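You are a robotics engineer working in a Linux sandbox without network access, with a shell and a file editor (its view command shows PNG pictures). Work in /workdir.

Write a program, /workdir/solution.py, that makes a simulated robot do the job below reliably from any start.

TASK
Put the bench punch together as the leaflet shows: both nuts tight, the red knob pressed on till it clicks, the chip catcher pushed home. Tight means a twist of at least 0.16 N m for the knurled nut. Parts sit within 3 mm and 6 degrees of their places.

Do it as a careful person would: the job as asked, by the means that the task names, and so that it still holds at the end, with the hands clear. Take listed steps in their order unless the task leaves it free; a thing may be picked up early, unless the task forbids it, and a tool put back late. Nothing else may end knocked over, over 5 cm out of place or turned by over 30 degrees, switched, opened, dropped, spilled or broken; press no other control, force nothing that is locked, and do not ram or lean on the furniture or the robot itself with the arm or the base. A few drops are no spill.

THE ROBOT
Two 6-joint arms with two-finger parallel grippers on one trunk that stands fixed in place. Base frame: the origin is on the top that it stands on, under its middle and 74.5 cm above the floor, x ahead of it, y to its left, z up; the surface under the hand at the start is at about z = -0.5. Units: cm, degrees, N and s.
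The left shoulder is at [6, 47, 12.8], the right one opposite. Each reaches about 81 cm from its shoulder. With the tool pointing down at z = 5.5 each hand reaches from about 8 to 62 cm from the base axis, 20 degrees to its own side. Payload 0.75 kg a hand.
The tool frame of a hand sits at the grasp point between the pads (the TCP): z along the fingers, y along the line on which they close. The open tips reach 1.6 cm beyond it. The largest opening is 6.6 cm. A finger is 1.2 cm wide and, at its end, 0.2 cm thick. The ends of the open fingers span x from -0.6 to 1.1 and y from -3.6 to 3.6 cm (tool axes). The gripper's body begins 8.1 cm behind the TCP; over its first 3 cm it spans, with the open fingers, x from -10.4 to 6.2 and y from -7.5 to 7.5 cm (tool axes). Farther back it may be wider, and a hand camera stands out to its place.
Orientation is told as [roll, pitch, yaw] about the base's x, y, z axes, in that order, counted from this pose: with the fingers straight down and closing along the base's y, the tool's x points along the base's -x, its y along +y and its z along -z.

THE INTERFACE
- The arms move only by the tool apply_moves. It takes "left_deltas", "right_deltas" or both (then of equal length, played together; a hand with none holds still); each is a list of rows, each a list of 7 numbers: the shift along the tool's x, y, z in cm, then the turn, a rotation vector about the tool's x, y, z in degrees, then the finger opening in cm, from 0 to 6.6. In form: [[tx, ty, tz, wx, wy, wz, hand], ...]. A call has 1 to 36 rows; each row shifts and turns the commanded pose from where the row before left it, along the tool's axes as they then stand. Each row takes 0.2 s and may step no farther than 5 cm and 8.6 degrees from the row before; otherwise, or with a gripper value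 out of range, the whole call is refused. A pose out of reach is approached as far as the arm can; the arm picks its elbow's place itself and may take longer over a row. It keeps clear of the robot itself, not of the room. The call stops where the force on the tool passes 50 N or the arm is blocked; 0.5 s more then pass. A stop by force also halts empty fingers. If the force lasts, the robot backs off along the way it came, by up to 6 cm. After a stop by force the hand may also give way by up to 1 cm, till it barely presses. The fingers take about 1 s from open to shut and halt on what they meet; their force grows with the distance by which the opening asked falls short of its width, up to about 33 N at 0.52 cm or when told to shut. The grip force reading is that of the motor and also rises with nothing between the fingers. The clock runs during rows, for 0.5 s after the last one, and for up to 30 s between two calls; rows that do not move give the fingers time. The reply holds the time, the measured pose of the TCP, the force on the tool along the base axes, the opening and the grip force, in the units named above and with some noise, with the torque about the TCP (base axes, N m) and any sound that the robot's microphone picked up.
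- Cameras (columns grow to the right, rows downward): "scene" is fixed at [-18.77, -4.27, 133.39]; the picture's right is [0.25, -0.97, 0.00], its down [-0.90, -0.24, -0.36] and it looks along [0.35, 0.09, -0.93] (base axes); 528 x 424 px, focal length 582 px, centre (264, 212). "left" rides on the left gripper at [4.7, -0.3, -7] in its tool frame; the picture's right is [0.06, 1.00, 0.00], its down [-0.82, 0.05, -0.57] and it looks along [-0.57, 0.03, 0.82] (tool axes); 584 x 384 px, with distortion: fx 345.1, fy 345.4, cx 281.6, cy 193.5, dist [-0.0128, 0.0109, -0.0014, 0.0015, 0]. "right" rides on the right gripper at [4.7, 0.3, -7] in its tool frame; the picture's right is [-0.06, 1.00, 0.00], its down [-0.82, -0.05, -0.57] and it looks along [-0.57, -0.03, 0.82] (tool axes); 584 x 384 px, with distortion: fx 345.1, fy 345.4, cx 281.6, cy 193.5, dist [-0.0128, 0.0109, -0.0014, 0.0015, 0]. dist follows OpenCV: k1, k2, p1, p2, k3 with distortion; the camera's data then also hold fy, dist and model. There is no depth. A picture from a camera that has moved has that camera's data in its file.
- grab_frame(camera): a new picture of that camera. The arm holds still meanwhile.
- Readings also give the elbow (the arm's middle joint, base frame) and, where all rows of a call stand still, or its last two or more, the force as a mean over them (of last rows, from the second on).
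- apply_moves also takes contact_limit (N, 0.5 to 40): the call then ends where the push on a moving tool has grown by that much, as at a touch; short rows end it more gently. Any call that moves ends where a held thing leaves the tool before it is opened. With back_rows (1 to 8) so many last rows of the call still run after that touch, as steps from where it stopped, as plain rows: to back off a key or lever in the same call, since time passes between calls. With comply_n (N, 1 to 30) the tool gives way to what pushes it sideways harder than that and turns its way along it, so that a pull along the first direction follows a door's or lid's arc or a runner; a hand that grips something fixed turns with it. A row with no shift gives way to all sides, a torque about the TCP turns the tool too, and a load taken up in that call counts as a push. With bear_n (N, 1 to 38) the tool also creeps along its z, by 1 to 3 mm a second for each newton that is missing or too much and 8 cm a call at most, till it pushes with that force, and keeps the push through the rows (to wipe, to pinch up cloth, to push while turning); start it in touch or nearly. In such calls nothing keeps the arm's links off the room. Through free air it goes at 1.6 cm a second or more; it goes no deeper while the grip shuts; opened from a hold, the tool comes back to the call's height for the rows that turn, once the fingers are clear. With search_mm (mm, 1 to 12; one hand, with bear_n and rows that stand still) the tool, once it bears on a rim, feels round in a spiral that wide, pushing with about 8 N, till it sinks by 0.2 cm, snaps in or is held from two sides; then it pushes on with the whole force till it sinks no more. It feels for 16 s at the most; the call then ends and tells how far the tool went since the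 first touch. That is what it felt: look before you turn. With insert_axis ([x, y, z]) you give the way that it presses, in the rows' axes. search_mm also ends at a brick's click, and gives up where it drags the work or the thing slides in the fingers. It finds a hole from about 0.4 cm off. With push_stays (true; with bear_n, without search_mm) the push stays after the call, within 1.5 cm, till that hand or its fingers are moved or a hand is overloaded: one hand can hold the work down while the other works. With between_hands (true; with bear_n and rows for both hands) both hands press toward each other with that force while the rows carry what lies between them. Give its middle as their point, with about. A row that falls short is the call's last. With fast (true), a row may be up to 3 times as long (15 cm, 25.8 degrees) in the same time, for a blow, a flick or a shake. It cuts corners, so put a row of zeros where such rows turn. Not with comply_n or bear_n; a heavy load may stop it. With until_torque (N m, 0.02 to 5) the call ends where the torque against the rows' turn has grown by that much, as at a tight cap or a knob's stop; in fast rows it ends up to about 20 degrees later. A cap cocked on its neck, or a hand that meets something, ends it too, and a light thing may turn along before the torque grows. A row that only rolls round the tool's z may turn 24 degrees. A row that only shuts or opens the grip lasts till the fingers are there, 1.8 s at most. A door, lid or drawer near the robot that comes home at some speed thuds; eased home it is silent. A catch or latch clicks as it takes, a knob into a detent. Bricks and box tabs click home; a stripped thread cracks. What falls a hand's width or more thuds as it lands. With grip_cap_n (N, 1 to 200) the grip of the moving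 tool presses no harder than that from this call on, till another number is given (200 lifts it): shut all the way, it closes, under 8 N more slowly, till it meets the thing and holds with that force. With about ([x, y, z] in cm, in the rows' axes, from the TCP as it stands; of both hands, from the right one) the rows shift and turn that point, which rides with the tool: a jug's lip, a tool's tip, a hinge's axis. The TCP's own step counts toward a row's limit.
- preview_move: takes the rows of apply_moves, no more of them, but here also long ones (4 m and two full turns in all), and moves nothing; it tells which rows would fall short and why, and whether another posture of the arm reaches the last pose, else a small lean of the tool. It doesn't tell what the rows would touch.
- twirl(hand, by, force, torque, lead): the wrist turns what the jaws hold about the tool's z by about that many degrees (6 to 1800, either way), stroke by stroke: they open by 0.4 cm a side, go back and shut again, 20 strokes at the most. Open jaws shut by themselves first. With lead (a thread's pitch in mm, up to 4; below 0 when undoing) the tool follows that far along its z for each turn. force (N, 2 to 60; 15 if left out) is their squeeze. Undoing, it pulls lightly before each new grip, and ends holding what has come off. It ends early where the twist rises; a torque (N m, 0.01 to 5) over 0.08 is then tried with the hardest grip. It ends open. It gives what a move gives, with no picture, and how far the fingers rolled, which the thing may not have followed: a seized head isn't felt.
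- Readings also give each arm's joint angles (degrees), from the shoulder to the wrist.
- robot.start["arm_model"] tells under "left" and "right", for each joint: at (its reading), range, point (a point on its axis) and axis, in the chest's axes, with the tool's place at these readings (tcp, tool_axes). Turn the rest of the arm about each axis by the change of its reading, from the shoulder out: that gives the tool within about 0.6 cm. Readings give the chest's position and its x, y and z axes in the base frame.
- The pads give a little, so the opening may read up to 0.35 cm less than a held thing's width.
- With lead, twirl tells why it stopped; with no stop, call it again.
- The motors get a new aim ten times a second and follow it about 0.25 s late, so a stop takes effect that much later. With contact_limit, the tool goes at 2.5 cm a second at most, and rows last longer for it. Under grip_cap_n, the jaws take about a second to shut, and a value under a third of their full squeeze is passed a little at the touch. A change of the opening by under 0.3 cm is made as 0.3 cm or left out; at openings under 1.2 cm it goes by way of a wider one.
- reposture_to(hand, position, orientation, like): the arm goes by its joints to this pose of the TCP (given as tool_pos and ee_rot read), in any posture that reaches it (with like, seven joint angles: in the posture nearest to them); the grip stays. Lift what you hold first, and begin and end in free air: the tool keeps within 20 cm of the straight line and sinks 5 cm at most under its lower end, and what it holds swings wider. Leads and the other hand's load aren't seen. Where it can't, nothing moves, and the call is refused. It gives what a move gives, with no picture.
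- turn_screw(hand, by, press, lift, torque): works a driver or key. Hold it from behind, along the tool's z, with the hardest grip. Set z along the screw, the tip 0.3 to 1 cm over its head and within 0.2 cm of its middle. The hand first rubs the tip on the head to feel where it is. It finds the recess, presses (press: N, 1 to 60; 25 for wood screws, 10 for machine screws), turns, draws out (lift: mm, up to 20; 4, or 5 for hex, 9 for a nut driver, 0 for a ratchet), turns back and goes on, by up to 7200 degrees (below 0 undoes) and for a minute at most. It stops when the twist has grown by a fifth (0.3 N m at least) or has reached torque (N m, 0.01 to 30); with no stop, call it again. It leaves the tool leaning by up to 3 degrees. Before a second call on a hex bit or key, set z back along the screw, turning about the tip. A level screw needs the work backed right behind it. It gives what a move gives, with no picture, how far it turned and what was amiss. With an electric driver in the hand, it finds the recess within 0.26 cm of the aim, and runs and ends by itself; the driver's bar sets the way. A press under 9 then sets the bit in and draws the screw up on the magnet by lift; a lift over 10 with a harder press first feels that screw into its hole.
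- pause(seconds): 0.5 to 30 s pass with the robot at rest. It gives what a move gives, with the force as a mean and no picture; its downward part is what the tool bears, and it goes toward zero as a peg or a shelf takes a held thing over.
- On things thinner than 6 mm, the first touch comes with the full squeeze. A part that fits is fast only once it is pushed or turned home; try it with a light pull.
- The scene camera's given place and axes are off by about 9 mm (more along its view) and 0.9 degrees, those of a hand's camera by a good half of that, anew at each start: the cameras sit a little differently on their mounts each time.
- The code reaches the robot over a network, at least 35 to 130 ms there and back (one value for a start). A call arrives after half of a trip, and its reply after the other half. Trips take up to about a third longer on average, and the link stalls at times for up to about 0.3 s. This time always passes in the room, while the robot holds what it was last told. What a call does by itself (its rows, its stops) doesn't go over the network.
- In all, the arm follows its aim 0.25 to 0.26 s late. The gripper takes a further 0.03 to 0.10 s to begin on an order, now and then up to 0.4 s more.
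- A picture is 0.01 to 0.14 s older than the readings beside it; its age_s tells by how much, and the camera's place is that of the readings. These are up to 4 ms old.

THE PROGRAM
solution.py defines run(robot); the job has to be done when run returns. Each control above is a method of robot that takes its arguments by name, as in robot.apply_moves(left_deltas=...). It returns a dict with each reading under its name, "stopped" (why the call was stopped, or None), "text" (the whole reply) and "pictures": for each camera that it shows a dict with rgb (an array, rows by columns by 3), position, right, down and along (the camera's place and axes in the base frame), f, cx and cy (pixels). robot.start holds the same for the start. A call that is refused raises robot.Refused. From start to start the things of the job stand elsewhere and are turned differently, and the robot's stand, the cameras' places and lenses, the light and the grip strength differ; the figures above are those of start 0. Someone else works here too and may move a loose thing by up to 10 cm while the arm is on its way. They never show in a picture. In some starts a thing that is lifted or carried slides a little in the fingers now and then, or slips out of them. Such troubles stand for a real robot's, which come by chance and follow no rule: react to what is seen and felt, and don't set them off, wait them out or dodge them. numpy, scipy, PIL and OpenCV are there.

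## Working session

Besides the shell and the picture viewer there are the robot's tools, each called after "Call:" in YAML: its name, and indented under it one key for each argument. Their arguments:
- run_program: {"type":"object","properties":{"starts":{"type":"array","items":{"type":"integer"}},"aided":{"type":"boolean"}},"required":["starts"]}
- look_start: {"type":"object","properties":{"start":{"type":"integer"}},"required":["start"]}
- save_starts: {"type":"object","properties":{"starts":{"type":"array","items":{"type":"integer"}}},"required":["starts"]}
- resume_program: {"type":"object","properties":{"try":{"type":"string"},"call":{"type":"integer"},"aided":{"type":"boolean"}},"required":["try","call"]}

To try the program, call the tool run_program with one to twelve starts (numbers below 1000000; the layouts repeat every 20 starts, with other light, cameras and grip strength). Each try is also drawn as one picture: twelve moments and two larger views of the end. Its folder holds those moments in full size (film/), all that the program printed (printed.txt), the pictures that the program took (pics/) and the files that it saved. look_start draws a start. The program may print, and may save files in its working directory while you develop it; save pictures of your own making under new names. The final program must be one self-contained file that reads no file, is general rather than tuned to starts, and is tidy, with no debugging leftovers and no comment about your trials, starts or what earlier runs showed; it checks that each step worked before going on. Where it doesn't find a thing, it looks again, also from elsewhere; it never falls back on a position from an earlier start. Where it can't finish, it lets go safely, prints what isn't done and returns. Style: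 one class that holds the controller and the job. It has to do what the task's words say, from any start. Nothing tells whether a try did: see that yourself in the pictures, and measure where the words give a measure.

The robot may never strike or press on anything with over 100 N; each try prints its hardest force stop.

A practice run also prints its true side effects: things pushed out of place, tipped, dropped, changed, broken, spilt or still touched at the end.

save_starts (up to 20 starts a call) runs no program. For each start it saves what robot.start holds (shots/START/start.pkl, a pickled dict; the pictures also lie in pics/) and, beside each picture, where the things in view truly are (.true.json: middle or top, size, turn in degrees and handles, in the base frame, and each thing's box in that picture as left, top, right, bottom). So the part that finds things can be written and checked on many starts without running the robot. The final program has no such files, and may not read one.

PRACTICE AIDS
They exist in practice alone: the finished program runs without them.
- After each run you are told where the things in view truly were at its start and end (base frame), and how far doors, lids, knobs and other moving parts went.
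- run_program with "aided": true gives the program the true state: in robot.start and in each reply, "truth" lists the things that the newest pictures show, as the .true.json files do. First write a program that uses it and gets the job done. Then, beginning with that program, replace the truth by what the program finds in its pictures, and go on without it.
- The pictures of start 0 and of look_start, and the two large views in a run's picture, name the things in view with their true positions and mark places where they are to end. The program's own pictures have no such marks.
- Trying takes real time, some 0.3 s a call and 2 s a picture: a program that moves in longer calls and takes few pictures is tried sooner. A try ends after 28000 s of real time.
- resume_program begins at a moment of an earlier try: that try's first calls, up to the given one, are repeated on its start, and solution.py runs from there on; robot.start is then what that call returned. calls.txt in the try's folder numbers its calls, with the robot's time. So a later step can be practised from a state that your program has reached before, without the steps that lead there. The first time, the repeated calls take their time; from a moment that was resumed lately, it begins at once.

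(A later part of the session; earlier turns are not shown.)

View /workdir/tmp/m0.png

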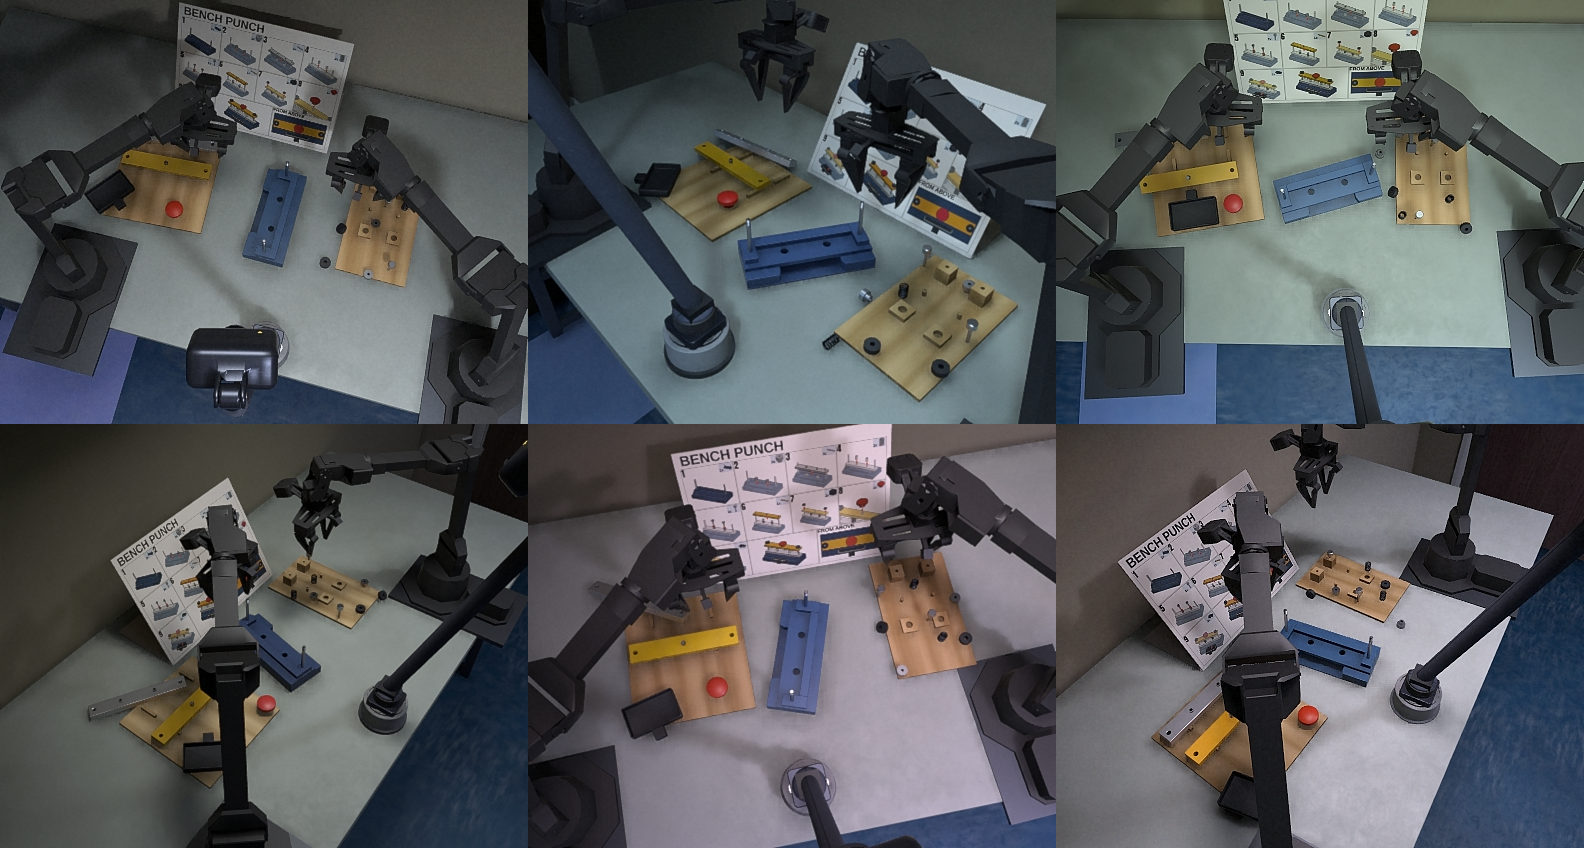

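View /workdir/tmp/m1.png

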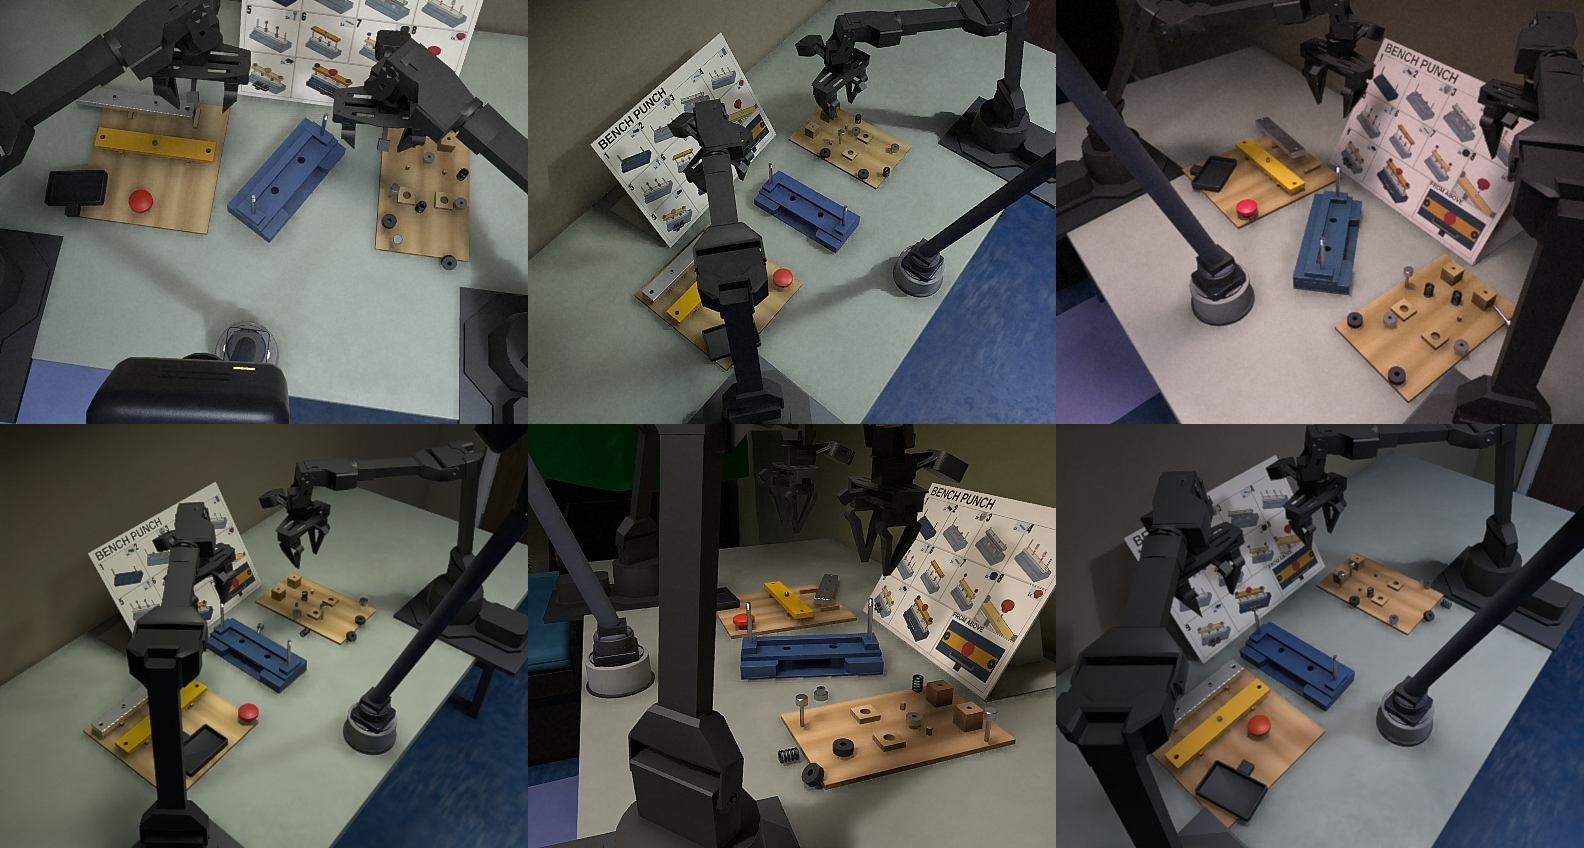

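View /workdir/tmp/m2.png

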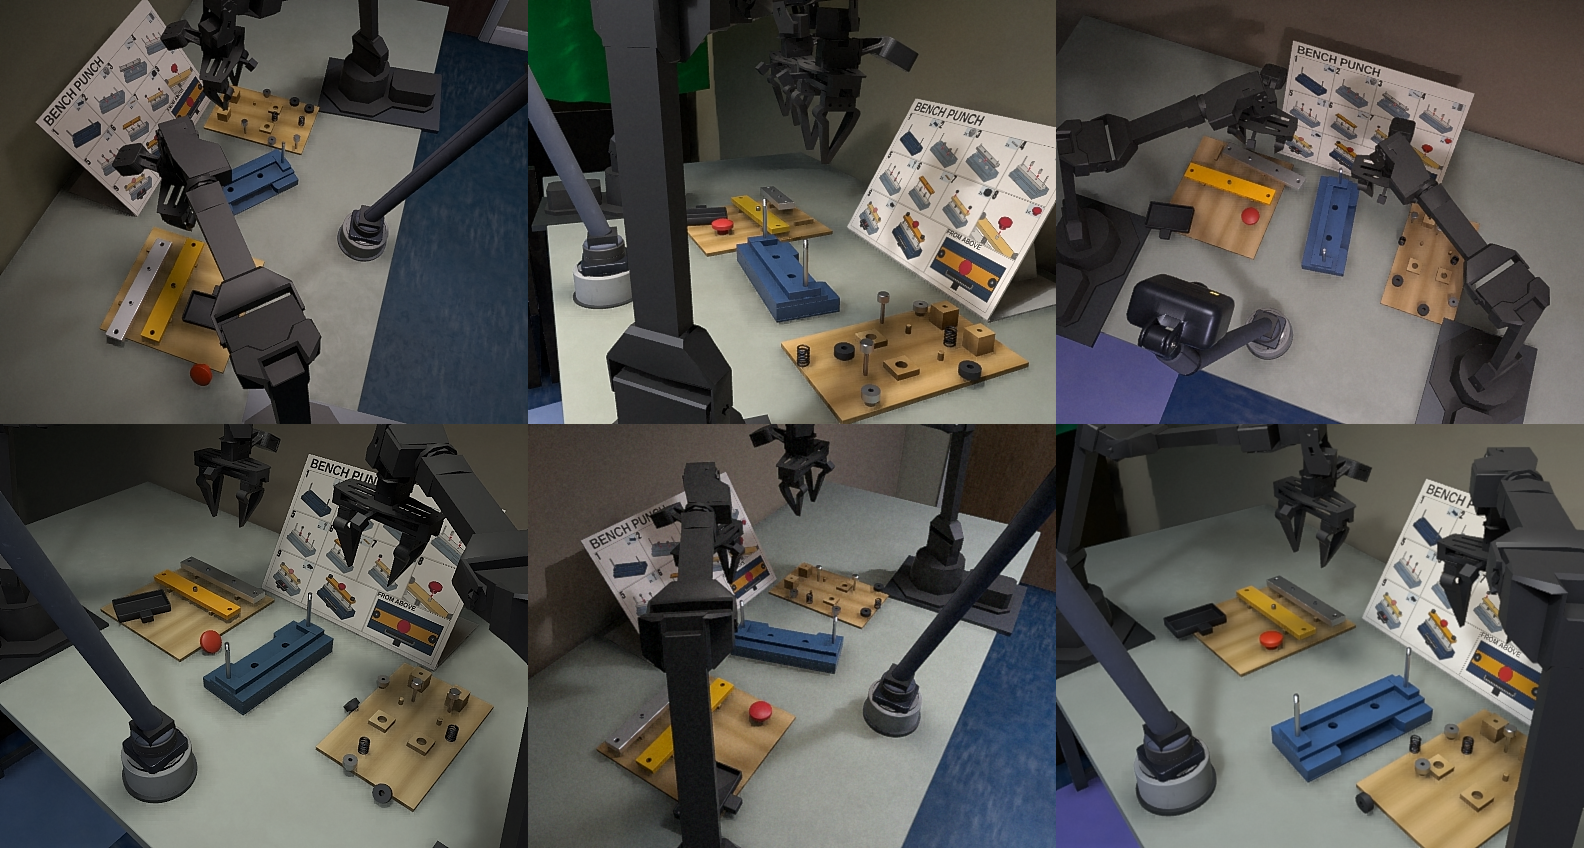

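```bash
cd /workdir && python3 -c "
import pickle,json
from collections import defaultdict
D=defaultdict(list)
for i in range(20):
    t=json.load(open(f'shots/{i}/pics/000_scene.true.json'))
    z0=[th for th in t['things'] if th['name']=='bench punch base'][0]['foot_top_z'][0]
    for th in t['things']:
        c=th['centre']
        D[th['name']].append(f'{i}:({c[0]:.0f},{c[1]:.0f},{c[2]-z0:.1f}) y{th[\"yaw\"]:.0f} t{th[\"tilt\"]}' if th['name'] in ('bench punch base','chip catcher','guide block','press bar') else f'{i}:({c[0]:.0f},{c[1]:.0f}) t{th[\"tilt\"]}')
for k,v in D.items():
    if 'board' in k: continue
    print(k,len(v)); print('   ',' | '.join(v))
"
```

```text
bench punch base 20
    0:(31,5,5.9) y178 t0 | 1:(26,1,6.0) y-33 t0 | 2:(28,2,6.0) y-77 t0 | 3:(31,-1,6.0) y-15 t0 | 4:(26,-4,6.0) y159 t0 | 5:(23,-3,5.9) y-176 t0 | 6:(33,-3,5.9) y-32 t0 | 7:(29,3,5.9) y-177 t0 | 8:(23,-4,6.0) y36 t0 | 9:(33,-1,5.9) y-180 t0 | 10:(32,-4,6.0) y-15 t0 | 11:(25,4,6.0) y-178 t0 | 12:(29,-7,6.0) y-137 t0 | 13:(28,-6,6.0) y92 t0 | 14:(30,-5,6.0) y8 t0 | 15:(28,3,5.9) y178 t0 | 16:(27,-6,5.9) y15 t0 | 17:(26,-9,5.9) y-8 t0 | 18:(28,-8,6.0) y-20 t0 | 19:(32,4,6.0) y154 t0
chip catcher 20
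    0:(27,46,1.7) y-37 t0 | 1:(22,42,1.7) y-142 t0 | 2:(25,34,1.7) y97 t0 | 3:(26,31,1.7) y39 t0 | 4:(20,27,1.7) y-78 t0 | 5:(21,33,1.7) y6 t0 | 6:(25,36,1.6) y-84 t8 | 7:(20,38,1.7) y-122 t0 | 8:(19,31,1.7) y-149 t0 | 9:(24,27,1.7) y91 t0 | 10:(21,32,1.7) y-85 t0 | 11:(15,30,1.7) y13 t0 | 12:(28,24,1.7) y-2 t0 | 13:(19,29,1.7) y172 t0 | 14:(17,32,1.7) y-79 t0 | 15:(24,34,1.7) y-25 t0 | 16:(18,32,1.7) y-84 t0 | 17:(25,34,1.7) y-7 t0 | 18:(27,34,1.7) y6 t0 | 19:(28,42,1.7) y113 t0
guide block 20
    0:(46,36,2.7) y-88 t0 | 1:(46,36,2.2) y-82 t27 | 2:(43,41,2.5) y-89 t8 | 3:(49,29,1.6) y-124 t5 | 4:(46,27,2.3) y-122 t30 | 5:(40,21,2.7) y-99 t0 | 6:(45,28,2.6) y91 t5 | 7:(41,31,2.7) y-89 t0 | 8:(40,30,2.5) y-107 t8 | 9:(42,26,2.7) y-87 t0 | 10:(48,31,1.6) y64 t6 | 11:(34,24,2.7) y-92 t0 | 12:(44,23,2.7) y-96 t0 | 13:(38,35,2.3) y-94 t7 | 14:(39,16,2.7) y80 t5 | 15:(42,30,2.7) y-90 t0 | 16:(39,22,2.7) y-91 t0 | 17:(46,25,2.7) y-94 t0 | 18:(44,16,2.6) y94 t9 | 19:(48,41,2.5) y72 t8
press bar 20
    0:(38,35,2.8) y-88 t0 | 1:(37,34,2.9) y-93 t0 | 2:(33,35,2.5) y-83 t21 | 3:(36,24,2.9) y-92 t0 | 4:(34,19,2.9) y-92 t0 | 5:(33,22,2.8) y-99 t0 | 6:(36,23,2.8) y-91 t0 | 7:(34,31,2.8) y-89 t0 | 8:(30,23,2.9) y-97 t0 | 9:(34,26,2.8) y-87 t0 | 10:(36,25,2.9) y-88 t0 | 11:(26,24,2.9) y-92 t0 | 12:(37,22,2.9) y-95 t0 | 13:(31,24,2.8) y-81 t0 | 14:(31,22,2.8) y-90 t0 | 15:(34,30,2.8) y-90 t0 | 16:(31,22,2.8) y-91 t0 | 17:(38,26,2.8) y-94 t0 | 18:(37,24,2.8) y-93 t0 | 19:(38,34,2.9) y-95 t0
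die bush 40
    0:(22,-20) t0 | 0:(35,-19) t4 | 1:(26,-13) t90 | 1:(39,-25) t0 | 2:(41,-15) t0 | 2:(37,-10) t180 | 3:(24,-36) t0 | 3:(33,-23) t0 | 4:(18,-24) t0 | 4:(31,-40) t0 | 5:(10,-20) t180 | 5:(30,-22) t0 | 6:(41,-30) t0 | 6:(32,-36) t0 | 7:(24,-26) t0 | 7:(35,-25) t0 | 8:(16,-24) t0 | 8:(20,-35) t0 | 9:(25,-35) t0 | 9:(35,-19) t0 | 10:(30,-16) t180 | 10:(38,-29) t0 | 11:(16,-20) t0 | 11:(17,-36) t0 | 12:(26,-22) t0 | 12:(31,-38) t0 | 13:(44,-22) t0 | 13:(28,-38) t0 | 14:(20,-37) t0 | 14:(34,-38) t0 | 15:(37,-15) t0 | 15:(19,-21) t0 | 16:(35,-23) t0 | 16:(23,-22) t0 | 17:(26,-22) t4 | 17:(35,-20) t0 | 18:(41,-21) t64 | 18:(35,-22) t0 | 19:(27,-22) t4 | 19:(32,-23) t0
punch spring 40
    0:(41,-25) t0 | 0:(44,-9) t0 | 1:(30,-17) t0 | 1:(14,-14) t90 | 2:(21,-14) t0 | 2:(24,-26) t0 | 3:(38,-20) t0 | 3:(36,-29) t0 | 4:(23,-35) t0 | 4:(36,-33) t0 | 5:(26,-36) t0 | 5:(18,-26) t0 | 6:(30,-28) t0 | 6:(38,-36) t0 | 7:(21,-18) t0 | 7:(37,-29) t0 | 8:(26,-25) t0 | 8:(28,-29) t0 | 9:(30,-16) t90 | 9:(38,-26) t0 | 10:(44,-20) t0 | 10:(20,-30) t90 | 11:(26,-24) t0 | 11:(10,-34) t90 | 12:(27,-30) t0 | 12:(20,-30) t0 | 13:(43,-31) t0 | 13:(23,-29) t0 | 14:(31,-22) t0 | 14:(30,-35) t0 | 15:(23,-21) t0 | 15:(34,-29) t0 | 16:(15,-30) t0 | 16:(31,-23) t0 | 17:(34,-24) t0 | 17:(29,-18) t0 | 18:(24,-37) t0 | 18:(27,-37) t0 | 19:(32,-12) t0 | 19:(42,-11) t0
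cutter pin 39
    0:(25,-24) t0 | 0:(41,-21) t0 | 1:(39,-16) t0 | 1:(29,-30) t0 | 2:(21,-18) t0 | 2:(38,-23) t0 | 3:(24,-21) t0 | 4:(36,-24) t0 | 4:(28,-33) t0 | 5:(23,-22) t0 | 5:(36,-33) t0 | 6:(22,-24) t0 | 6:(32,-23) t0 | 7:(36,-20) t0 | 7:(42,-26) t0 | 8:(24,-21) t0 | 8:(30,-37) t101 | 9:(30,-23) t0 | 9:(39,-8) t81 | 10:(24,-24) t0 | 10:(45,-35) t0 | 11:(34,-27) t0 | 11:(33,-22) t0 | 12:(34,-24) t0 | 12:(20,-22) t0 | 13:(30,-34) t0 | 13:(37,-23) t0 | 14:(36,-30) t0 | 14:(37,-23) t0 | 15:(38,-21) t0 | 15:(39,-26) t0 | 16:(23,-34) t0 | 16:(33,-33) t0 | 17:(38,-35) t0 | 17:(39,-28) t0 | 18:(28,-22) t0 | 18:(30,-29) t81 | 19:(39,-27) t0 | 19:(42,-18) t0
knurled nut 40
    0:(23,-9) t0 | 0:(32,-11) t50 | 1:(18,-20) t0 | 1:(21,-30) t0 | 2:(27,-13) t58 | 2:(18,-29) t42 | 3:(20,-26) t0 | 3:(18,-35) t44 | 4:(22,-40) t0 | 4:(28,-23) t49 | 5:(19,-31) t0 | 5:(36,-19) t90 | 6:(27,-23) t0 | 6:(21,-34) t38 | 7:(25,-15) t0 | 7:(37,-14) t0 | 8:(12,-20) t0 | 8:(9,-31) t0 | 9:(20,-22) t44 | 9:(22,-28) t0 | 10:(22,-35) t41 | 10:(27,-32) t0 | 11:(11,-27) t38 | 11:(27,-20) t0 | 12:(23,-37) t0 | 12:(19,-35) t0 | 13:(29,-29) t0 | 13:(42,-37) t0 | 14:(21,-24) t0 | 14:(17,-31) t0 | 15:(30,-14) t52 | 15:(18,-27) t42 | 16:(16,-25) t0 | 16:(18,-37) t0 | 17:(32,-35) t0 | 17:(16,-21) t90 | 18:(23,-26) t0 | 18:(19,-32) t0 | 19:(23,-10) t0 | 19:(20,-20) t0
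palm knob 19
    0:(27,30) t0 | 1:(28,24) t0 | 2:(26,24) t0 | 3:(23,14) t0 | 4:(23,14) t0 | 5:(19,15) t0 | 6:(25,23) t0 | 7:(22,20) t0 | 8:(17,14) t0 | 9:(21,14) t0 | 10:(24,15) t0 | 11:(20,20) t0 | 12:(26,37) t52 | 13:(22,19) t0 | 14:(25,14) t0 | 15:(25,16) t52 | 16:(21,14) t0 | 17:(31,18) t0 | 18:(26,25) t0
punch leaflet 20
    0:(62,17) t0 | 1:(58,-0) t0 | 2:(60,1) t0 | 3:(58,-4) t0 | 4:(56,-9) t0 | 5:(55,-7) t0 | 6:(60,-12) t0 | 7:(59,10) t0 | 8:(50,-7) t0 | 9:(59,-2) t0 | 10:(61,-4) t0 | 11:(51,-5) t0 | 12:(58,-16) t0 | 13:(60,-4) t0 | 14:(54,-6) t0 | 15:(57,2) t0 | 16:(55,-8) t0 | 17:(59,-8) t0 | 18:(60,-8) t0 | 19:(61,1) t0
```

```bash
cd /workdir && cat > solution.py <<'EOF'
import numpy as np, pickle, os, time
from scipy.spatial.transform import Rotation as Rot
R0=np.diag([-1.,1,-1])
def pose(r,h):
    return np.array(r[h+'_tool_pos'],float), Rot.from_euler('xyz',r[h+'_ee_rot'],degrees=True).as_matrix()@R0
def E(r,p,y): return Rot.from_euler('xyz',[r,p,y],degrees=True).as_matrix()@R0
def run(robot):
    print(os.getcwd(), os.listdir('.'))
    print([a for a in dir(robot) if not a.startswith('_')])
    st={'r':robot.start}
    print(robot.start.keys())
    log=[]
    def go(h,p,R,w=6.6,**kw):
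        p0,Ra=pose(st['r'],h)
        rv=Rot.from_matrix(Ra.T@R).as_rotvec(degrees=True)
        n=int(max(1,np.ceil(np.linalg.norm(p-p0)/2.5),np.ceil(np.linalg.norm(rv)/7)))
        rows=[];Rc=Ra
        for i in range(n):
            rows.append([*(Rc.T@(p-p0)/n),*(rv/n),w]); Rc=Rc@Rot.from_rotvec(rv/n,degrees=True).as_matrix()
        r=robot.apply_moves(**{h+'_deltas':[[float(x) for x in q] for q in rows]},**kw)
        st['r']=r
        p1,R1=pose(r,h)
        print('go',h,np.round(p,2),'err',np.round(p1-p,2),np.round(Rot.from_matrix(R1@R.T).as_rotvec(degrees=True),2),r['stopped'],r[h+'_wrist_force'],list(r['pictures']))
        return r
    T={t['name']:t for t in robot.start['truth']} if isinstance(robot.start['truth'],list) else None
    print(robot.start['truth'])
    r=go('left',np.array([35,22,24.]),E(0,0,0))
    print(r['text']); print(r.keys())
    for i in range(3):
        r=robot.apply_moves(left_deltas=[[0,0,0,0,0,0,6.6]]); print(r['left_tool_pos'],r['left_ee_rot'],r['time'])
    for i in range(6):
        r=robot.apply_moves(left_deltas=[[0,0.1,0,0,0,0,6.6]]); print(r['left_tool_pos'],r['left_ee_rot'],r['time'],r['left_wrist_force'])
    for i in range(6):
        r=robot.apply_moves(left_deltas=[[0,0,0.2,0,0,0,6.6]]); print(r['left_tool_pos'],r['left_ee_rot'],r['time'],r['left_wrist_force'])
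    for i in range(8):
        r=robot.apply_moves(left_deltas=[[0,0,-0.2,0,0,0,6.6]]); print(r['left_tool_pos'],r['left_ee_rot'],r['time'],r['left_wrist_force'])
    st['r']=r
    for z,x in ((22,54),(14,50),(8,46)):
        for y in (30,21,12,4):
            go('left',np.array([x,y,z],float),E(0,-25,0))
            g=robot.grab_frame(camera='left')
    print(g['text'],g.keys())
    print(g['truth'])
EOF
```

```text
(no output)
```

Call:
run_program:
  starts: [0]
  aided: true

```text
start 0: the program ran to its end; ended at 40 s after 48 calls; force stops 0; side effects: none; picture: runs/002_start0/film.png
truly, at the start (base frame, cm): bench punch base middle [31.2, 5.2, 5.4], turned 178.0 degrees; chip catcher middle [26.9, 46.1, 1.2], turned -37.0 degrees; guide block middle [45.5, 35.6, 2.2], turned -88.0 degrees; press bar middle [37.9, 35.2, 2.3], turned -88.0 degrees; die bush middle [22.0, -19.5, 1.1], turned -13.0 degrees; punch spring middle [41.4, -25.4, 1.5], turned -176.0 degrees; cutter pin middle [24.7, -24.1, 2.6], turned -132.0 degrees; die bush middle [35.0, -19.0, 1.2], turned 79.0 degrees; punch spring middle [43.8, -9.1, 0.7], turned 133.0 degrees; cutter pin middle [40.6, -20.7, 2.6], turned 80.0 degrees; knurled nut middle [22.7, -9.1, 0.2], turned -113.0 degrees; knurled nut middle [32.1, -11.3, 0.6], turned 56.0 degrees; palm knob middle [26.6, 29.7, 1.6], turned 29.0 degrees; punch parts board middle [35.2, -20.6, 1.3], turned -92.0 degrees; punch bar board middle [35.7, 35.1, 0.4], turned -88.0 degrees; punch leaflet middle [62.3, 17.1, 12.7], turned -92.0 degrees
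truly, at the end (base frame, cm): bench punch base middle [31.2, 5.2, 5.4], turned 178.0 degrees; chip catcher middle [26.9, 46.1, 1.2], turned -37.0 degrees; guide block middle [45.5, 35.6, 2.2], turned -88.0 degrees; press bar middle [37.9, 35.2, 2.3], turned -88.0 degrees; die bush middle [22.0, -19.5, 1.1], turned -13.0 degrees; punch spring middle [41.4, -25.4, 1.5], turned -176.0 degrees; cutter pin middle [24.7, -24.1, 2.6], turned -132.0 degrees; die bush middle [35.0, -19.0, 1.2], turned 79.0 degrees; punch spring middle [43.8, -9.1, 0.7], turned 133.0 degrees; cutter pin middle [40.6, -20.7, 2.6], turned 80.0 degrees; knurled nut middle [22.7, -9.1, 0.2], turned -113.0 degrees; knurled nut middle [32.1, -11.3, 0.6], turned 56.0 degrees; palm knob middle [26.6, 29.7, 1.6], turned 29.0 degrees; punch leaflet middle [62.3, 17.1, 12.7], turned -92.0 degrees; punch parts board middle [35.2, -20.6, 1.3], turned -92.0 degrees; punch bar board middle [35.7, 35.1, 0.4], turned -88.0 degrees
7  0.2   0.17] None [5.2, -4.5, -0.9] []
go left [46. 21.  8.] err [-0.38  0.66  0.38] [-0.27 -0.5   0.07] None [-5.1, 4.1, -0.4] []
go left [46. 12.  8.] err [0.11 0.08 0.02] [ 0.18 -0.1  -0.42] None [-5.0, 7.5, -0.5] []
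go left [46.  4.  8.] err [ 0.04  0.12 -0.02] [ 0.36 -0.   -0.13] None [-7.3, 10.6, -1.0] []
taken dict_keys(['stopped', 'text', 'taken', 'truth', 'pictures'])
[{'name': 'bench punch base', 'centre': [31.2, 5.2, 5.4], 'size': [23.6, 10.0, 11.9], 'yaw': 178.0, 'tilt': 0, 'foot_top_z': [-0.5, 11.4]}, {'name': 'chip catcher', 'centre': [26.9, 46.1, 1.2], 'size': [10.9, 8.9, 1.8], 'yaw': -37.0, 'tilt': 0, 'foot_top_z': [0.3, 2.1]}, {'name': 'guide block', 'centre': [45.5, 35.6, 2.2], 'size': [22.8, 3.6, 1.8], 'yaw': -88.0, 'tilt': 0, 'foot_top_z': [1.3, 3.1]}, {'name': 'press bar', 'centre': [37.9, 35.2, 2.3], 'size': [22.8, 4.0, 2.1], 'yaw': -88.0, 'tilt': 0, 'foot_top_z': [1.3, 3.4]}, {'name': 'die bush', 'centre': [22.0, -19.5, 1.1], 'size': [2.2, 2.2, 1.7], 'yaw': -13.0, 'tilt': 0, 'foot_top_z': [0.3, 2.0]}, {'name': 'punch spring', 'centre': [41.4, -25.4, 1.5], 'size': [1.7, 1.7, 2.4], 'yaw': -176.0, 'tilt': 0, 'foot_top_z': [0.3, 2.7]}, {'name': 'cutter pin', 'centre': [24.7, -24.1, 2.6], 'size': [1.7, 1.7, 4.7], 'yaw': -132.0, 'tilt': 0, 'foot_top_z': [0.3, 5.0]}, {'name': 'die bush', 'centre': [35.0, -19.0, 1.2], 'size': [2.2, 2.2, 1.7], 'yaw': 79.0, 'tilt': 4, 'foot_top_z': [0.2, 2.1]}, {'name': 'punch spring', 'centre': [43.8, -9.1, 0.7], 'size': [1.7, 1.7, 2.4], 'yaw': 133.0, 'tilt': 0, 'foot_top_z': [-0.5, 1.9]}, {'name': 'cutter pin', 'centre': [40.6, -20.7, 2.6], 'size': [1.7, 1.7, 4.7], 'yaw': 80.0, 'tilt': 0, 'foot_top_z': [0.3, 5.0]}, {'name': 'knurled nut', 'centre': [22.7, -9.1, 0.2], 'size': [2.7, 2.7, 1.4], 'yaw': -113.0, 'tilt': 0, 'foot_top_z': [-0.5, 0.9]}, {'name': 'knurled nut', 'centre': [32.1, -11.3, 0.6], 'size': [2.7, 2.7, 1.4], 'yaw': 56.0, 'tilt': 50, 'foot_top_z': [-1.2, 2.4]}, {'name': 'palm knob', 'centre': [26.6, 29.7, 1.6], 'size': [4.4,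 4.4, 2.7], 'yaw': 29.0, 'tilt': 0, 'foot_top_z': [0.3, 3.0]}, {'name': 'punch leaflet', 'centre': [62.3, 17.1, 12.7], 'size': [42.0, 19.3, 26.5], 'yaw': -92.0, 'tilt': 0, 'foot_top_z': [-0.5, 26.0]}, {'name': 'punch parts board', 'centre': [35.2, -20.6, 1.3], 'size': [17.0, 27.0, 3.6], 'yaw': -92.0, 'tilt': 0, 'foot_top_z': [-0.5, 3.1]}, {'name': 'punch bar board', 'centre': [35.7, 35.1, 0.4], 'size': [25.0, 27.0, 1.8], 'yaw': -88.0, 'tilt': 0, 'foot_top_z': [-0.5, 1.3]}]
```

```bash
cd /workdir; ls runs/* runs/002_start0/pics; cut -c1-400 runs/002_start0/printed.txt | grep -v "'name'"; head -5 runs/002_start0/calls.txt | cut -c1-200; cat > mont.py <<'EOF'
import sys
from PIL import Image, ImageDraw
import os
def mont(files,out,cols=3,scale=1.0,rot=False,label=True):
    ims=[Image.open(f).convert('RGB') if isinstance(f,str) else Image.fromarray(f) for f in files]
    if rot: ims=[i.rotate(180) for i in ims]
    ims=[i.resize((int(i.width*scale),int(i.height*scale)),Image.LANCZOS) for i in ims]
    w=max(i.width for i in ims);h=max(i.height for i in ims)
    rows=(len(ims)+cols-1)//cols
    W=Image.new('RGB',(w*min(cols,len(ims)),h*rows))
    for k,i in enumerate(ims):
        if label and isinstance(files[k],str): ImageDraw.Draw(i).text((2,2),os.path.basename(files[k])[:-4],fill=(255,255,0))
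        W.paste(i,(w*(k%cols),h*(k//cols)))
    W.save(out)
if __name__=='__main__':
    a=sys.argv[1:]
    rot='-r' in a
    if rot: a.remove('-r')
    mont(a[3:],a[0],int(a[1]),float(a[2]),rot)
EOF
python3 mont.py -r tmp/a.png 3 0.9 runs/002_start0/pics/0*left.png
```

```text
runs/002_start0:
calls.txt
film
film.png
pics
printed.txt
solution.py

runs/002_start0/pics:
000_left.json
000_left.png
000_right.json
000_right.png
000_scene.json
000_scene.png
029_left.json
029_left.png
032_left.json
032_left.png
034_left.json
034_left.png
036_left.json
036_left.png
039_left.json
039_left.png
041_left.json
041_left.png
043_left.json
043_left.png
045_left.json
045_left.png
048_left.json
048_left.png
050_left.json
050_left.png
052_left.json
052_left.png
054_left.json
054_left.png
/workdir/runs/002_start0 ['.link', 'solution.py', 'printed.txt', 'pics']
['Refused', 'start']
dict_keys(['stopped', 'text', 'time', 'left_tool_pos', 'left_ee_rot', 'left_wrist_force', 'left_moment', 'left_width', 'left_finger_force', 'left_joint angles', 'left_elbow', 'right_tool_pos', 'right_ee_rot', 'right_wrist_force', 'right_moment', 'right_width', 'right_finger_force', 'right_joint angles', 'right_elbow', 'chest position', 'chest axes', 'truth', 'pictures', 'arm_model'])
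go left [35. 22. 24.] err [-0.15  0.19 -0.11] [ 0.2  0.3 -0.1] None [-5.0, 4.9, -4.5] []
time: 0.8
left_tool_pos: [34.85, 22.19, 23.89]
left_ee_rot: [0.2, 0.3, -0.1]
left_wrist_force: [-5.0, 4.9, -4.5]
left_moment: [-0.06, -0.03, -0.08]
left_width: 6.6
left_finger_force: 0.1
left_joint angles: [40.7, 4.4, 0.0, 82.5, 0.1, 93.5, 40.5]
left_elbow: [12.2, 41.59, 42.3]
right_tool_pos: [33.02, -12.0, 21.82]
right_ee_rot: [-0.9, 1.0, 0.5]
right_wrist_force: [3.1, 3.2, 1.9]
right_moment: [-0.12, 0.02, -0.03]
right_width: 6.6
right_finger_force: 0.0
right_joint angles: [52.2, 17.6, 0.0, 68.1, 0.2, 95.6, 51.7]
right_elbow: [15.01, -35.3, 39.6]
left joints allow a turn about the tool's z of: [210.0, -130.0]
chest position: [-0.02, -0.0, 12.82]
chest axes: [[1.0, 0.0, 0.0], [0.0, 1.0, 0.0], [0.0, 0.0, 1.0]]
dict_keys(['stopped', 'text', 'time', 'left_tool_pos', 'left_ee_rot', 'left_wrist_force', 'left_moment', 'left_width', 'left_finger_force', 'left_joint angles', 'left_elbow', 'right_tool_pos', 'right_ee_rot', 'right_wrist_force', 'right_moment', 'right_width', 'right_finger_force', 'right_joint angles', 'right_elbow', "left joints allow a turn about the tool's z of", 'chest position', 'chest axes'
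[34.85, 22.2, 23.99] [0.2, 0.3, -0.1] 1.6
[34.85, 22.2, 23.99] [0.2, 0.3, -0.1] 2.4
[34.85, 22.2, 23.99] [0.2, 0.3, -0.1] 3.1
[34.85, 22.19, 23.99] [0.2, 0.3, -0.1] 3.9 [-5.8, 4.7, -4.1]
[34.85, 22.19, 23.99] [0.2, 0.3, -0.1] 4.7 [-3.3, 1.9, -1.9]
[34.85, 22.19, 23.99] [0.2, 0.3, -0.1] 5.5 [-1.4, -0.5, -0.5]
[34.88, 22.23, 23.99] [0.2, 0.3, -0.2] 6.3 [0.0, 0.0, -0.5]
[34.88, 22.23, 23.98] [0.2, 0.3, -0.2] 7.1 [0.1, -1.1, 1.1]
[34.94, 22.24, 23.97] [0.1, 0.2, -0.2] 7.9 [2.5, -3.1, 2.6]
[35.01, 22.21, 23.87] [0.0, 0.1, -0.2] 8.7 [3.5, -3.6, 3.4]
[35.06, 22.27, 23.66] [0.0, 0.1, -0.2] 9.4 [3.2, -4.8, 3.2]
[34.99, 22.35, 23.26] [0.2, 0.3, -0.2] 10.2 [5.5, -6.0, 3.4]
[35.08, 22.31, 23.15] [0.1, 0.1, -0.2] 11.0 [3.7, -4.7, 2.5]
[35.08, 22.29, 22.98] [0.0, 0.1, -0.2] 11.8 [5.4, -3.2, 3.1]
[35.1, 22.27, 22.82] [0.0, 0.1, -0.2] 12.6 [4.6, -4.0, 2.1]
[35.06, 22.31, 22.81] [0.1, 0.2, -0.2] 13.4 [2.3, -2.6, 0.7]
[34.94, 22.39, 22.81] [0.4, 0.5, -0.2] 14.2 [1.3, -1.7, -0.8]
[34.9, 22.43, 22.83] [0.5, 0.7, -0.2] 15.0 [-0.5, -0.9, -2.3]
[34.81, 22.49, 22.93] [0.6, 0.8, -0.2] 15.8 [-2.0, 1.1, -3.9]
[34.83, 22.48, 23.13] [0.6, 0.8, -0.2] 16.6 [-2.1, 2.5, -4.9]
[34.84, 22.48, 23.34] [0.6, 0.7, -0.2] 17.3 [-2.5, 2.3, -3.7]
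[34.82, 22.51, 23.51] [0.7, 0.9, -0.2] 18.1 [-2.4, 1.1, -4.3]
[34.86, 22.47, 23.88] [0.5, 0.7, -0.2] 18.9 [-2.7, 1.0, -4.4]
go left [54. 30. 22.] err [-0.24  0.16  0.52] [-0.82  0.1   0.22] None [-6.3, 2.6, -2.4] []
go left [54. 21. 22.] err [ 0.05  0.11 -0.08] [ 0.27 -0.3  -0.27] None [-10.0, 6.3, -4.0] []
go left [54. 12. 22.] err [ 0.1  -0.02  0.04] [ 0.09  0.2  -0.06] None [-11.6, 10.6, -6.3] []
go left [54.  4. 22.] err [0.17 6.47 0.14] [-0.18 -0.1   0.32] None [-5.5, 5.2, -1.6] []
go left [50. 30. 14.] err [ 0.4  -0.4  -0.36] [0.27 0.3  0.03] None [7.7, -3.5, 0.9] []
go left [50. 21. 14.] err [-0.59  0.65  0.3 ] [-0.  -0.  -0.1] None [-5.6, 5.6, -1.7] []
go left [50. 12. 14.] err [ 0.11 -0.12  0.08] [ 0.18 -0.   -0.32] None [-6.6, 8.4, -2.5] []
go left [50.  4. 14.] err [ 0.2  -0.07 -0.06] [ 0.27 -0.1   0.23] None [-10.7, 12.6, -3.8] []
go left [46. 30.  8.] err [ 0.35 -0.52 -0.6 ] [-0.27  0.2   0.17] None [5.2, -4.5, -0.9] []
go left [46. 21.  8.] err [-0.38  0.66  0.38] [-0.27 -0.5   0.07] None [-5.1, 4.1, -0.4] []
go left [46. 12.  8.] err [0.11 0.08 0.02] [ 0.18 -0.1  -0.42] None [-5.0, 7.5, -0.5] []
go left [46.  4.  8.] err [ 0.04  0.12 -0.02] [ 0.36 -0.   -0.13] None [-7.3, 10.6, -1.0] []
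taken dict_keys(['stopped', 'text', 'taken', 'truth', 'pictures'])
1 0.8 s apply_moves
2 1.6 s apply_moves
3 2.4 s apply_moves
4 3.1 s apply_moves
5 3.9 s apply_moves
```

View /workdir/tmp/a.png

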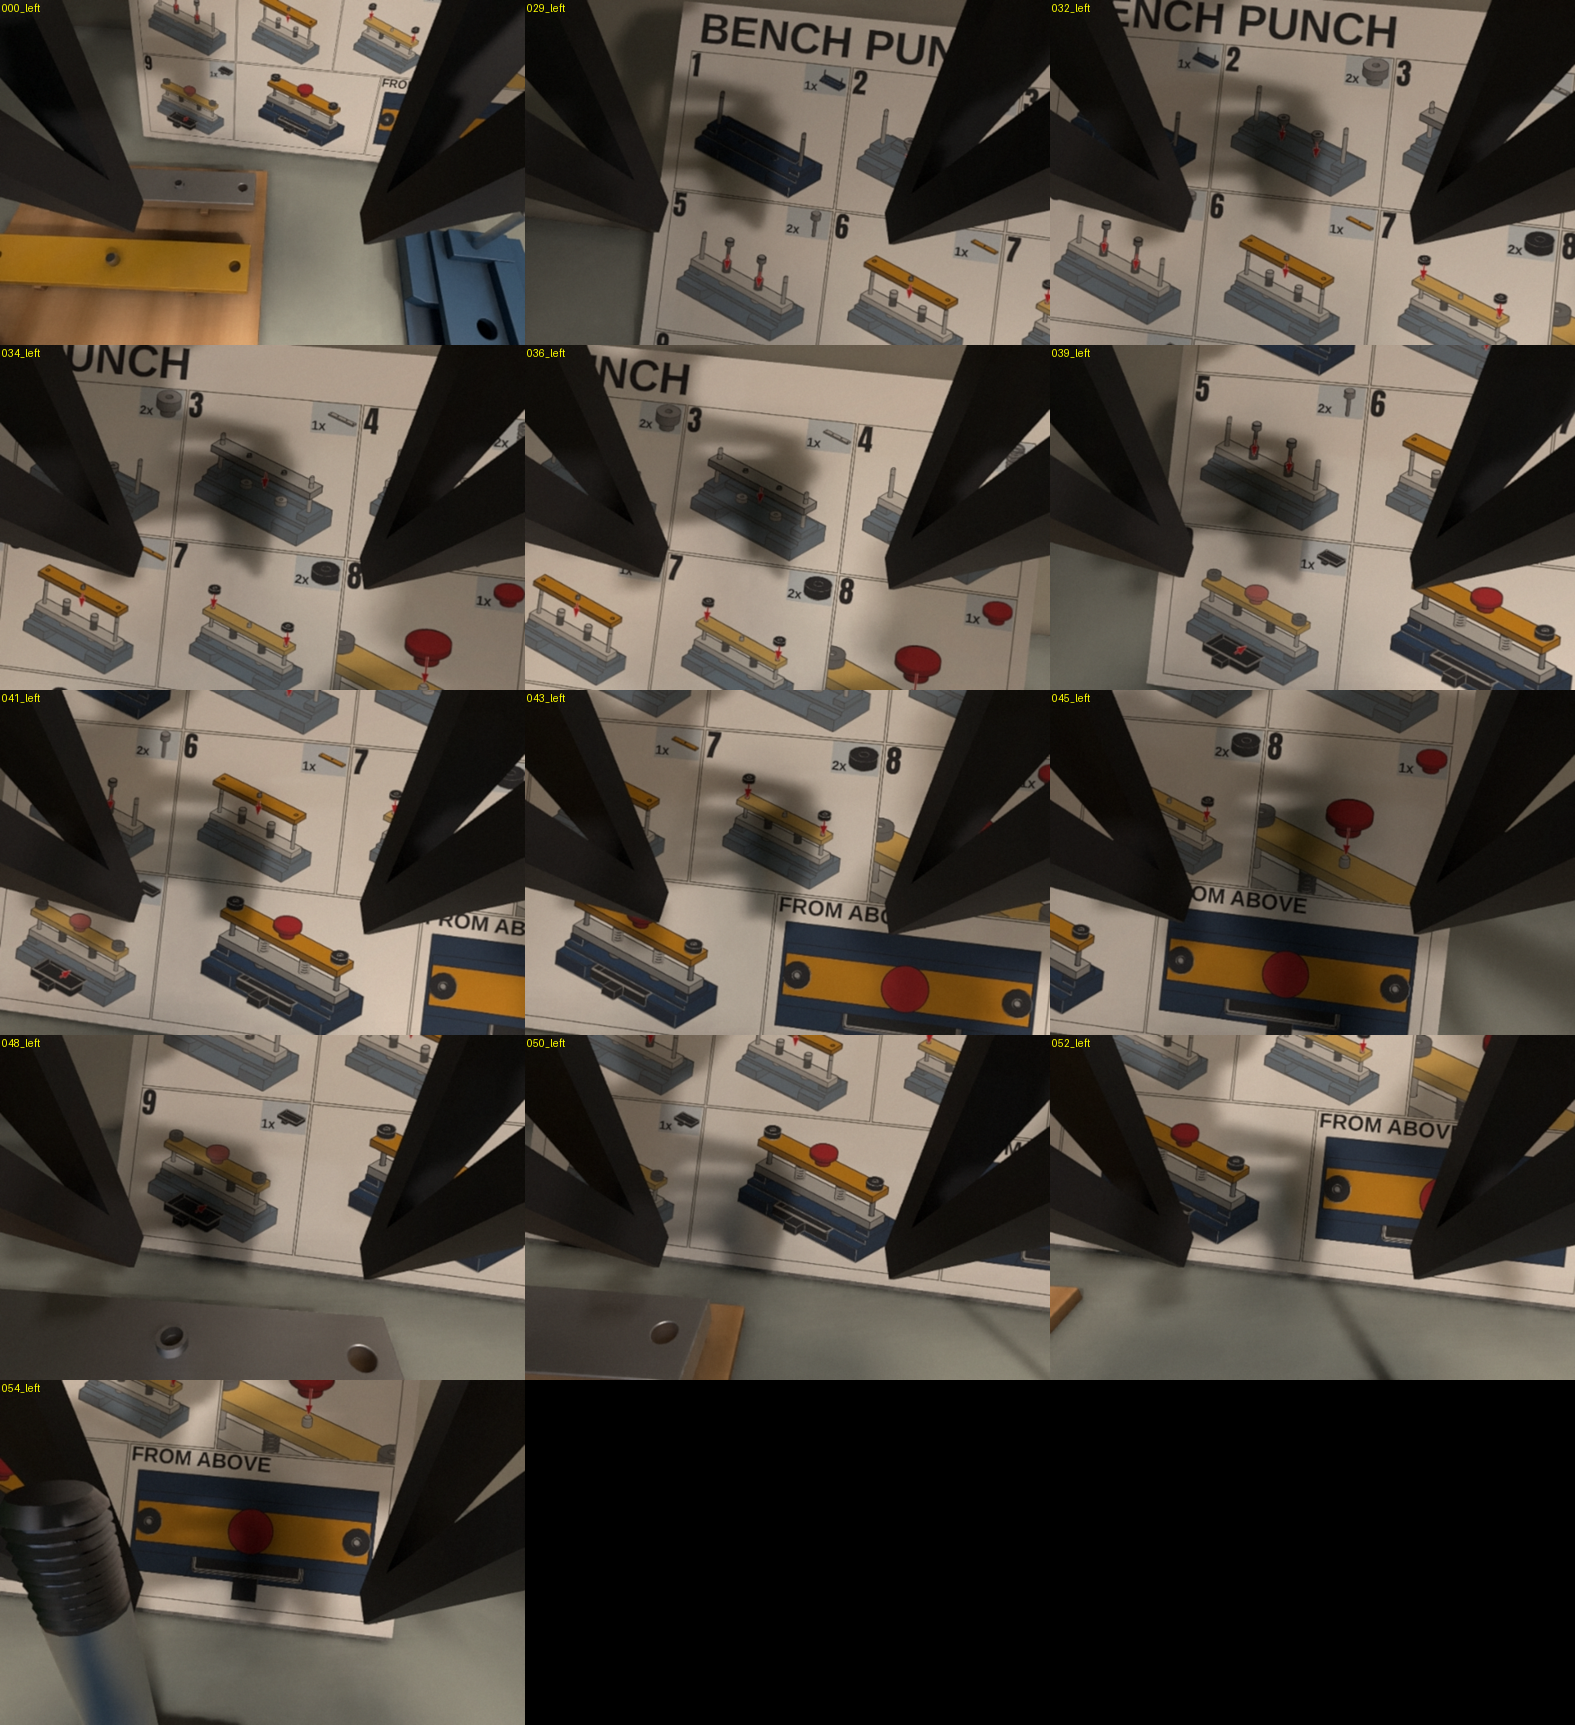

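```bash
mkdir -p /workdir/dev && cd /workdir
cat > dev/lib0.py <<'EOF'
import numpy as np, pickle, os
from scipy.spatial.transform import Rotation as Rot
R0=np.diag([-1.,1,-1])
def E(r,p,y): return Rot.from_euler('xyz',[r,p,y],degrees=True).as_matrix()@R0
def T(R,p):
    M=np.eye(4);M[:3,:3]=R;M[:3,3]=p;return M
def pose(r,h): return T(E(*r[h+'_ee_rot']),r[h+'_tool_pos'])
def camT(p): return T(np.c_[p['right'],p['down'],p['along']],p['position'])
class Dev:
    def __init__(s,robot):
        s.robot=robot; s.r=robot.start
        s.cmd={h:pose(s.r,h) for h in('left','right')}
        s.w={h:6.6 for h in s.cmd}
        s.log=[];s.pics=[]
        s.mount={h:np.linalg.inv(s.cmd[h])@camT(s.r['pictures'][h]) for h in s.cmd}
        s.truth=robot.start.get('truth')
    def th(s,n): return [t for t in s.truth if t['name']==n]
    def rows(s,h,A,B,step=2.5,turn=7):
        rv=Rot.from_matrix(A[:3,:3].T@B[:3,:3]).as_rotvec(degrees=True)
        d=B[:3,3]-A[:3,3]
        n=int(max(1,np.ceil(np.linalg.norm(d)/step),np.ceil(np.linalg.norm(rv)/turn)))
        rows=[];Rc=A[:3,:3]
        for i in range(n):
            rows.append([float(x) for x in [*(Rc.T@d/n),*(rv/n),s.w[h]]]); Rc=Rc@Rot.from_rotvec(rv/n,degrees=True).as_matrix()
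        return rows
    def go(s,h,B,w=None,step=2.5,still=1,**kw):
        if w is not None: s.w[h]=w
        rows=s.rows(h,s.cmd[h],B,step)+[[0,0,0,0,0,0,s.w[h]]]*still
        for i in range(0,len(rows),36):
            s.r=r=s.robot.apply_moves(**{h+'_deltas':rows[i:i+36]},**kw)
        s.cmd[h]=B.copy()
        s.log.append(dict(h=h,cmd=B.copy(),r={k:v for k,v in r.items() if k not in('pictures',)}))
        e=pose(r,h)[:3,3]-B[:3,3]
        if r['stopped'] or np.linalg.norm(e)>1.5:
            print('!!',h,B[:3,3].round(1),e.round(2),r['stopped'],[l for l in r['text'].split('\n') if not l.startswith(('left_','right_','chest','time'))])
            s.cmd[h]=pose(r,h); s.log[-1]['bad']=True
        return r
    def pic(s,c,tag=''):
        g=s.robot.grab_frame(camera=c)
        p=dict(g['pictures'][c]);p['cam']=c;p['tag']=tag;p['r']={k:v for k,v in s.r.items() if k not in('pictures','truth')};p['truth']=g.get('truth')
        if g.get('truth'): s.truth=g['truth']
        s.pics.append(p);return p
    def look(s,h,tgt,dist,R):
        C=T(R,[0,0,0])@s.mount[h]
        return T(R,np.array(tgt)-dist*C[:3,2]-C[:3,3])
    def save(s): pickle.dump(dict(log=s.log,pics=s.pics,start=s.robot.start),open('data.pkl','wb'))
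EOF
cat > solution.py <<'EOF'
import sys; sys.path.insert(0,'/workdir/dev')
from lib0 import *
def run(robot):
    d=Dev(robot)
    d.go('right',T(E(0,0,0),[30,-35,26]))
    b=np.array(d.th('bench punch base')[0]['centre']); b[2]=3
    h='left'
    for (r,p,y,dist) in [(0,30,-90,24),(0,15,-90,24),(0,0,-90,24),(0,-20,-90,25),(0,-35,-90,26),(0,0,-90,28),(0,0,-60,28),(0,0,-30,29),(0,10,0,28),(0,30,0,28),(0,10,30,28),(0,10,60,28),(0,20,90,28),(0,10,-20,30),(0,10,-120,28),(0,10,-150,28),(0,20,-90,35),(0,20,-90,45)]:
        d.go(h,d.look(h,b,dist,E(r,p,y))); d.pic(h,'base')
    for (r,p,y,dist) in [(0,10,-90,20),(0,0,-90,15)]:
        d.go(h,d.look(h,b,dist,E(r,p,y))); d.pic(h,'base')
    d.go(h,T(E(0,0,-90),[31,12,24]))
    for n,vs in (('palm knob',[(0,-20,-30,15),(0,20,-30,15)]),('press bar',[(0,25,0,24),(0,-10,0,16)]),('guide block',[(0,25,0,24),(0,-10,0,16)]),('chip catcher',[(0,25,0,20),(0,0,53,19),(0,0,-37,19)])):
        c=np.array(d.th(n)[0]['centre'])
        for (r,p,y,dist) in vs:
            P=d.look(h,c,dist,E(r,p,y)); Q=P.copy();Q[2,3]=max(P[2,3],18)
            d.go(h,Q);d.go(h,P); d.pic(h,n); d.go(h,Q)
    d.go(h,T(E(0,0,0),[30,35,26]))
    for w in (5,3.5,2,1,0):
        d.go(h,d.cmd[h],w,still=4); d.pic(h,'fing')
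    h='right'
    for n in ('die bush','punch spring','cutter pin','knurled nut'):
        for t in d.th(n):
            c=np.array(t['centre'])
            for (r,p,y,dist) in [(0,-15,30,19),(0,15,30,15.5)]:
                P=d.look(h,c,dist,E(r,p,y)); P[2,3]=max(P[2,3],7.5);Q=P.copy();Q[2,3]=max(P[2,3],14)
                d.go(h,Q);d.go(h,P); d.pic(h,n); d.go(h,Q)
    d.save()
EOF
```

```text
(no output)
```

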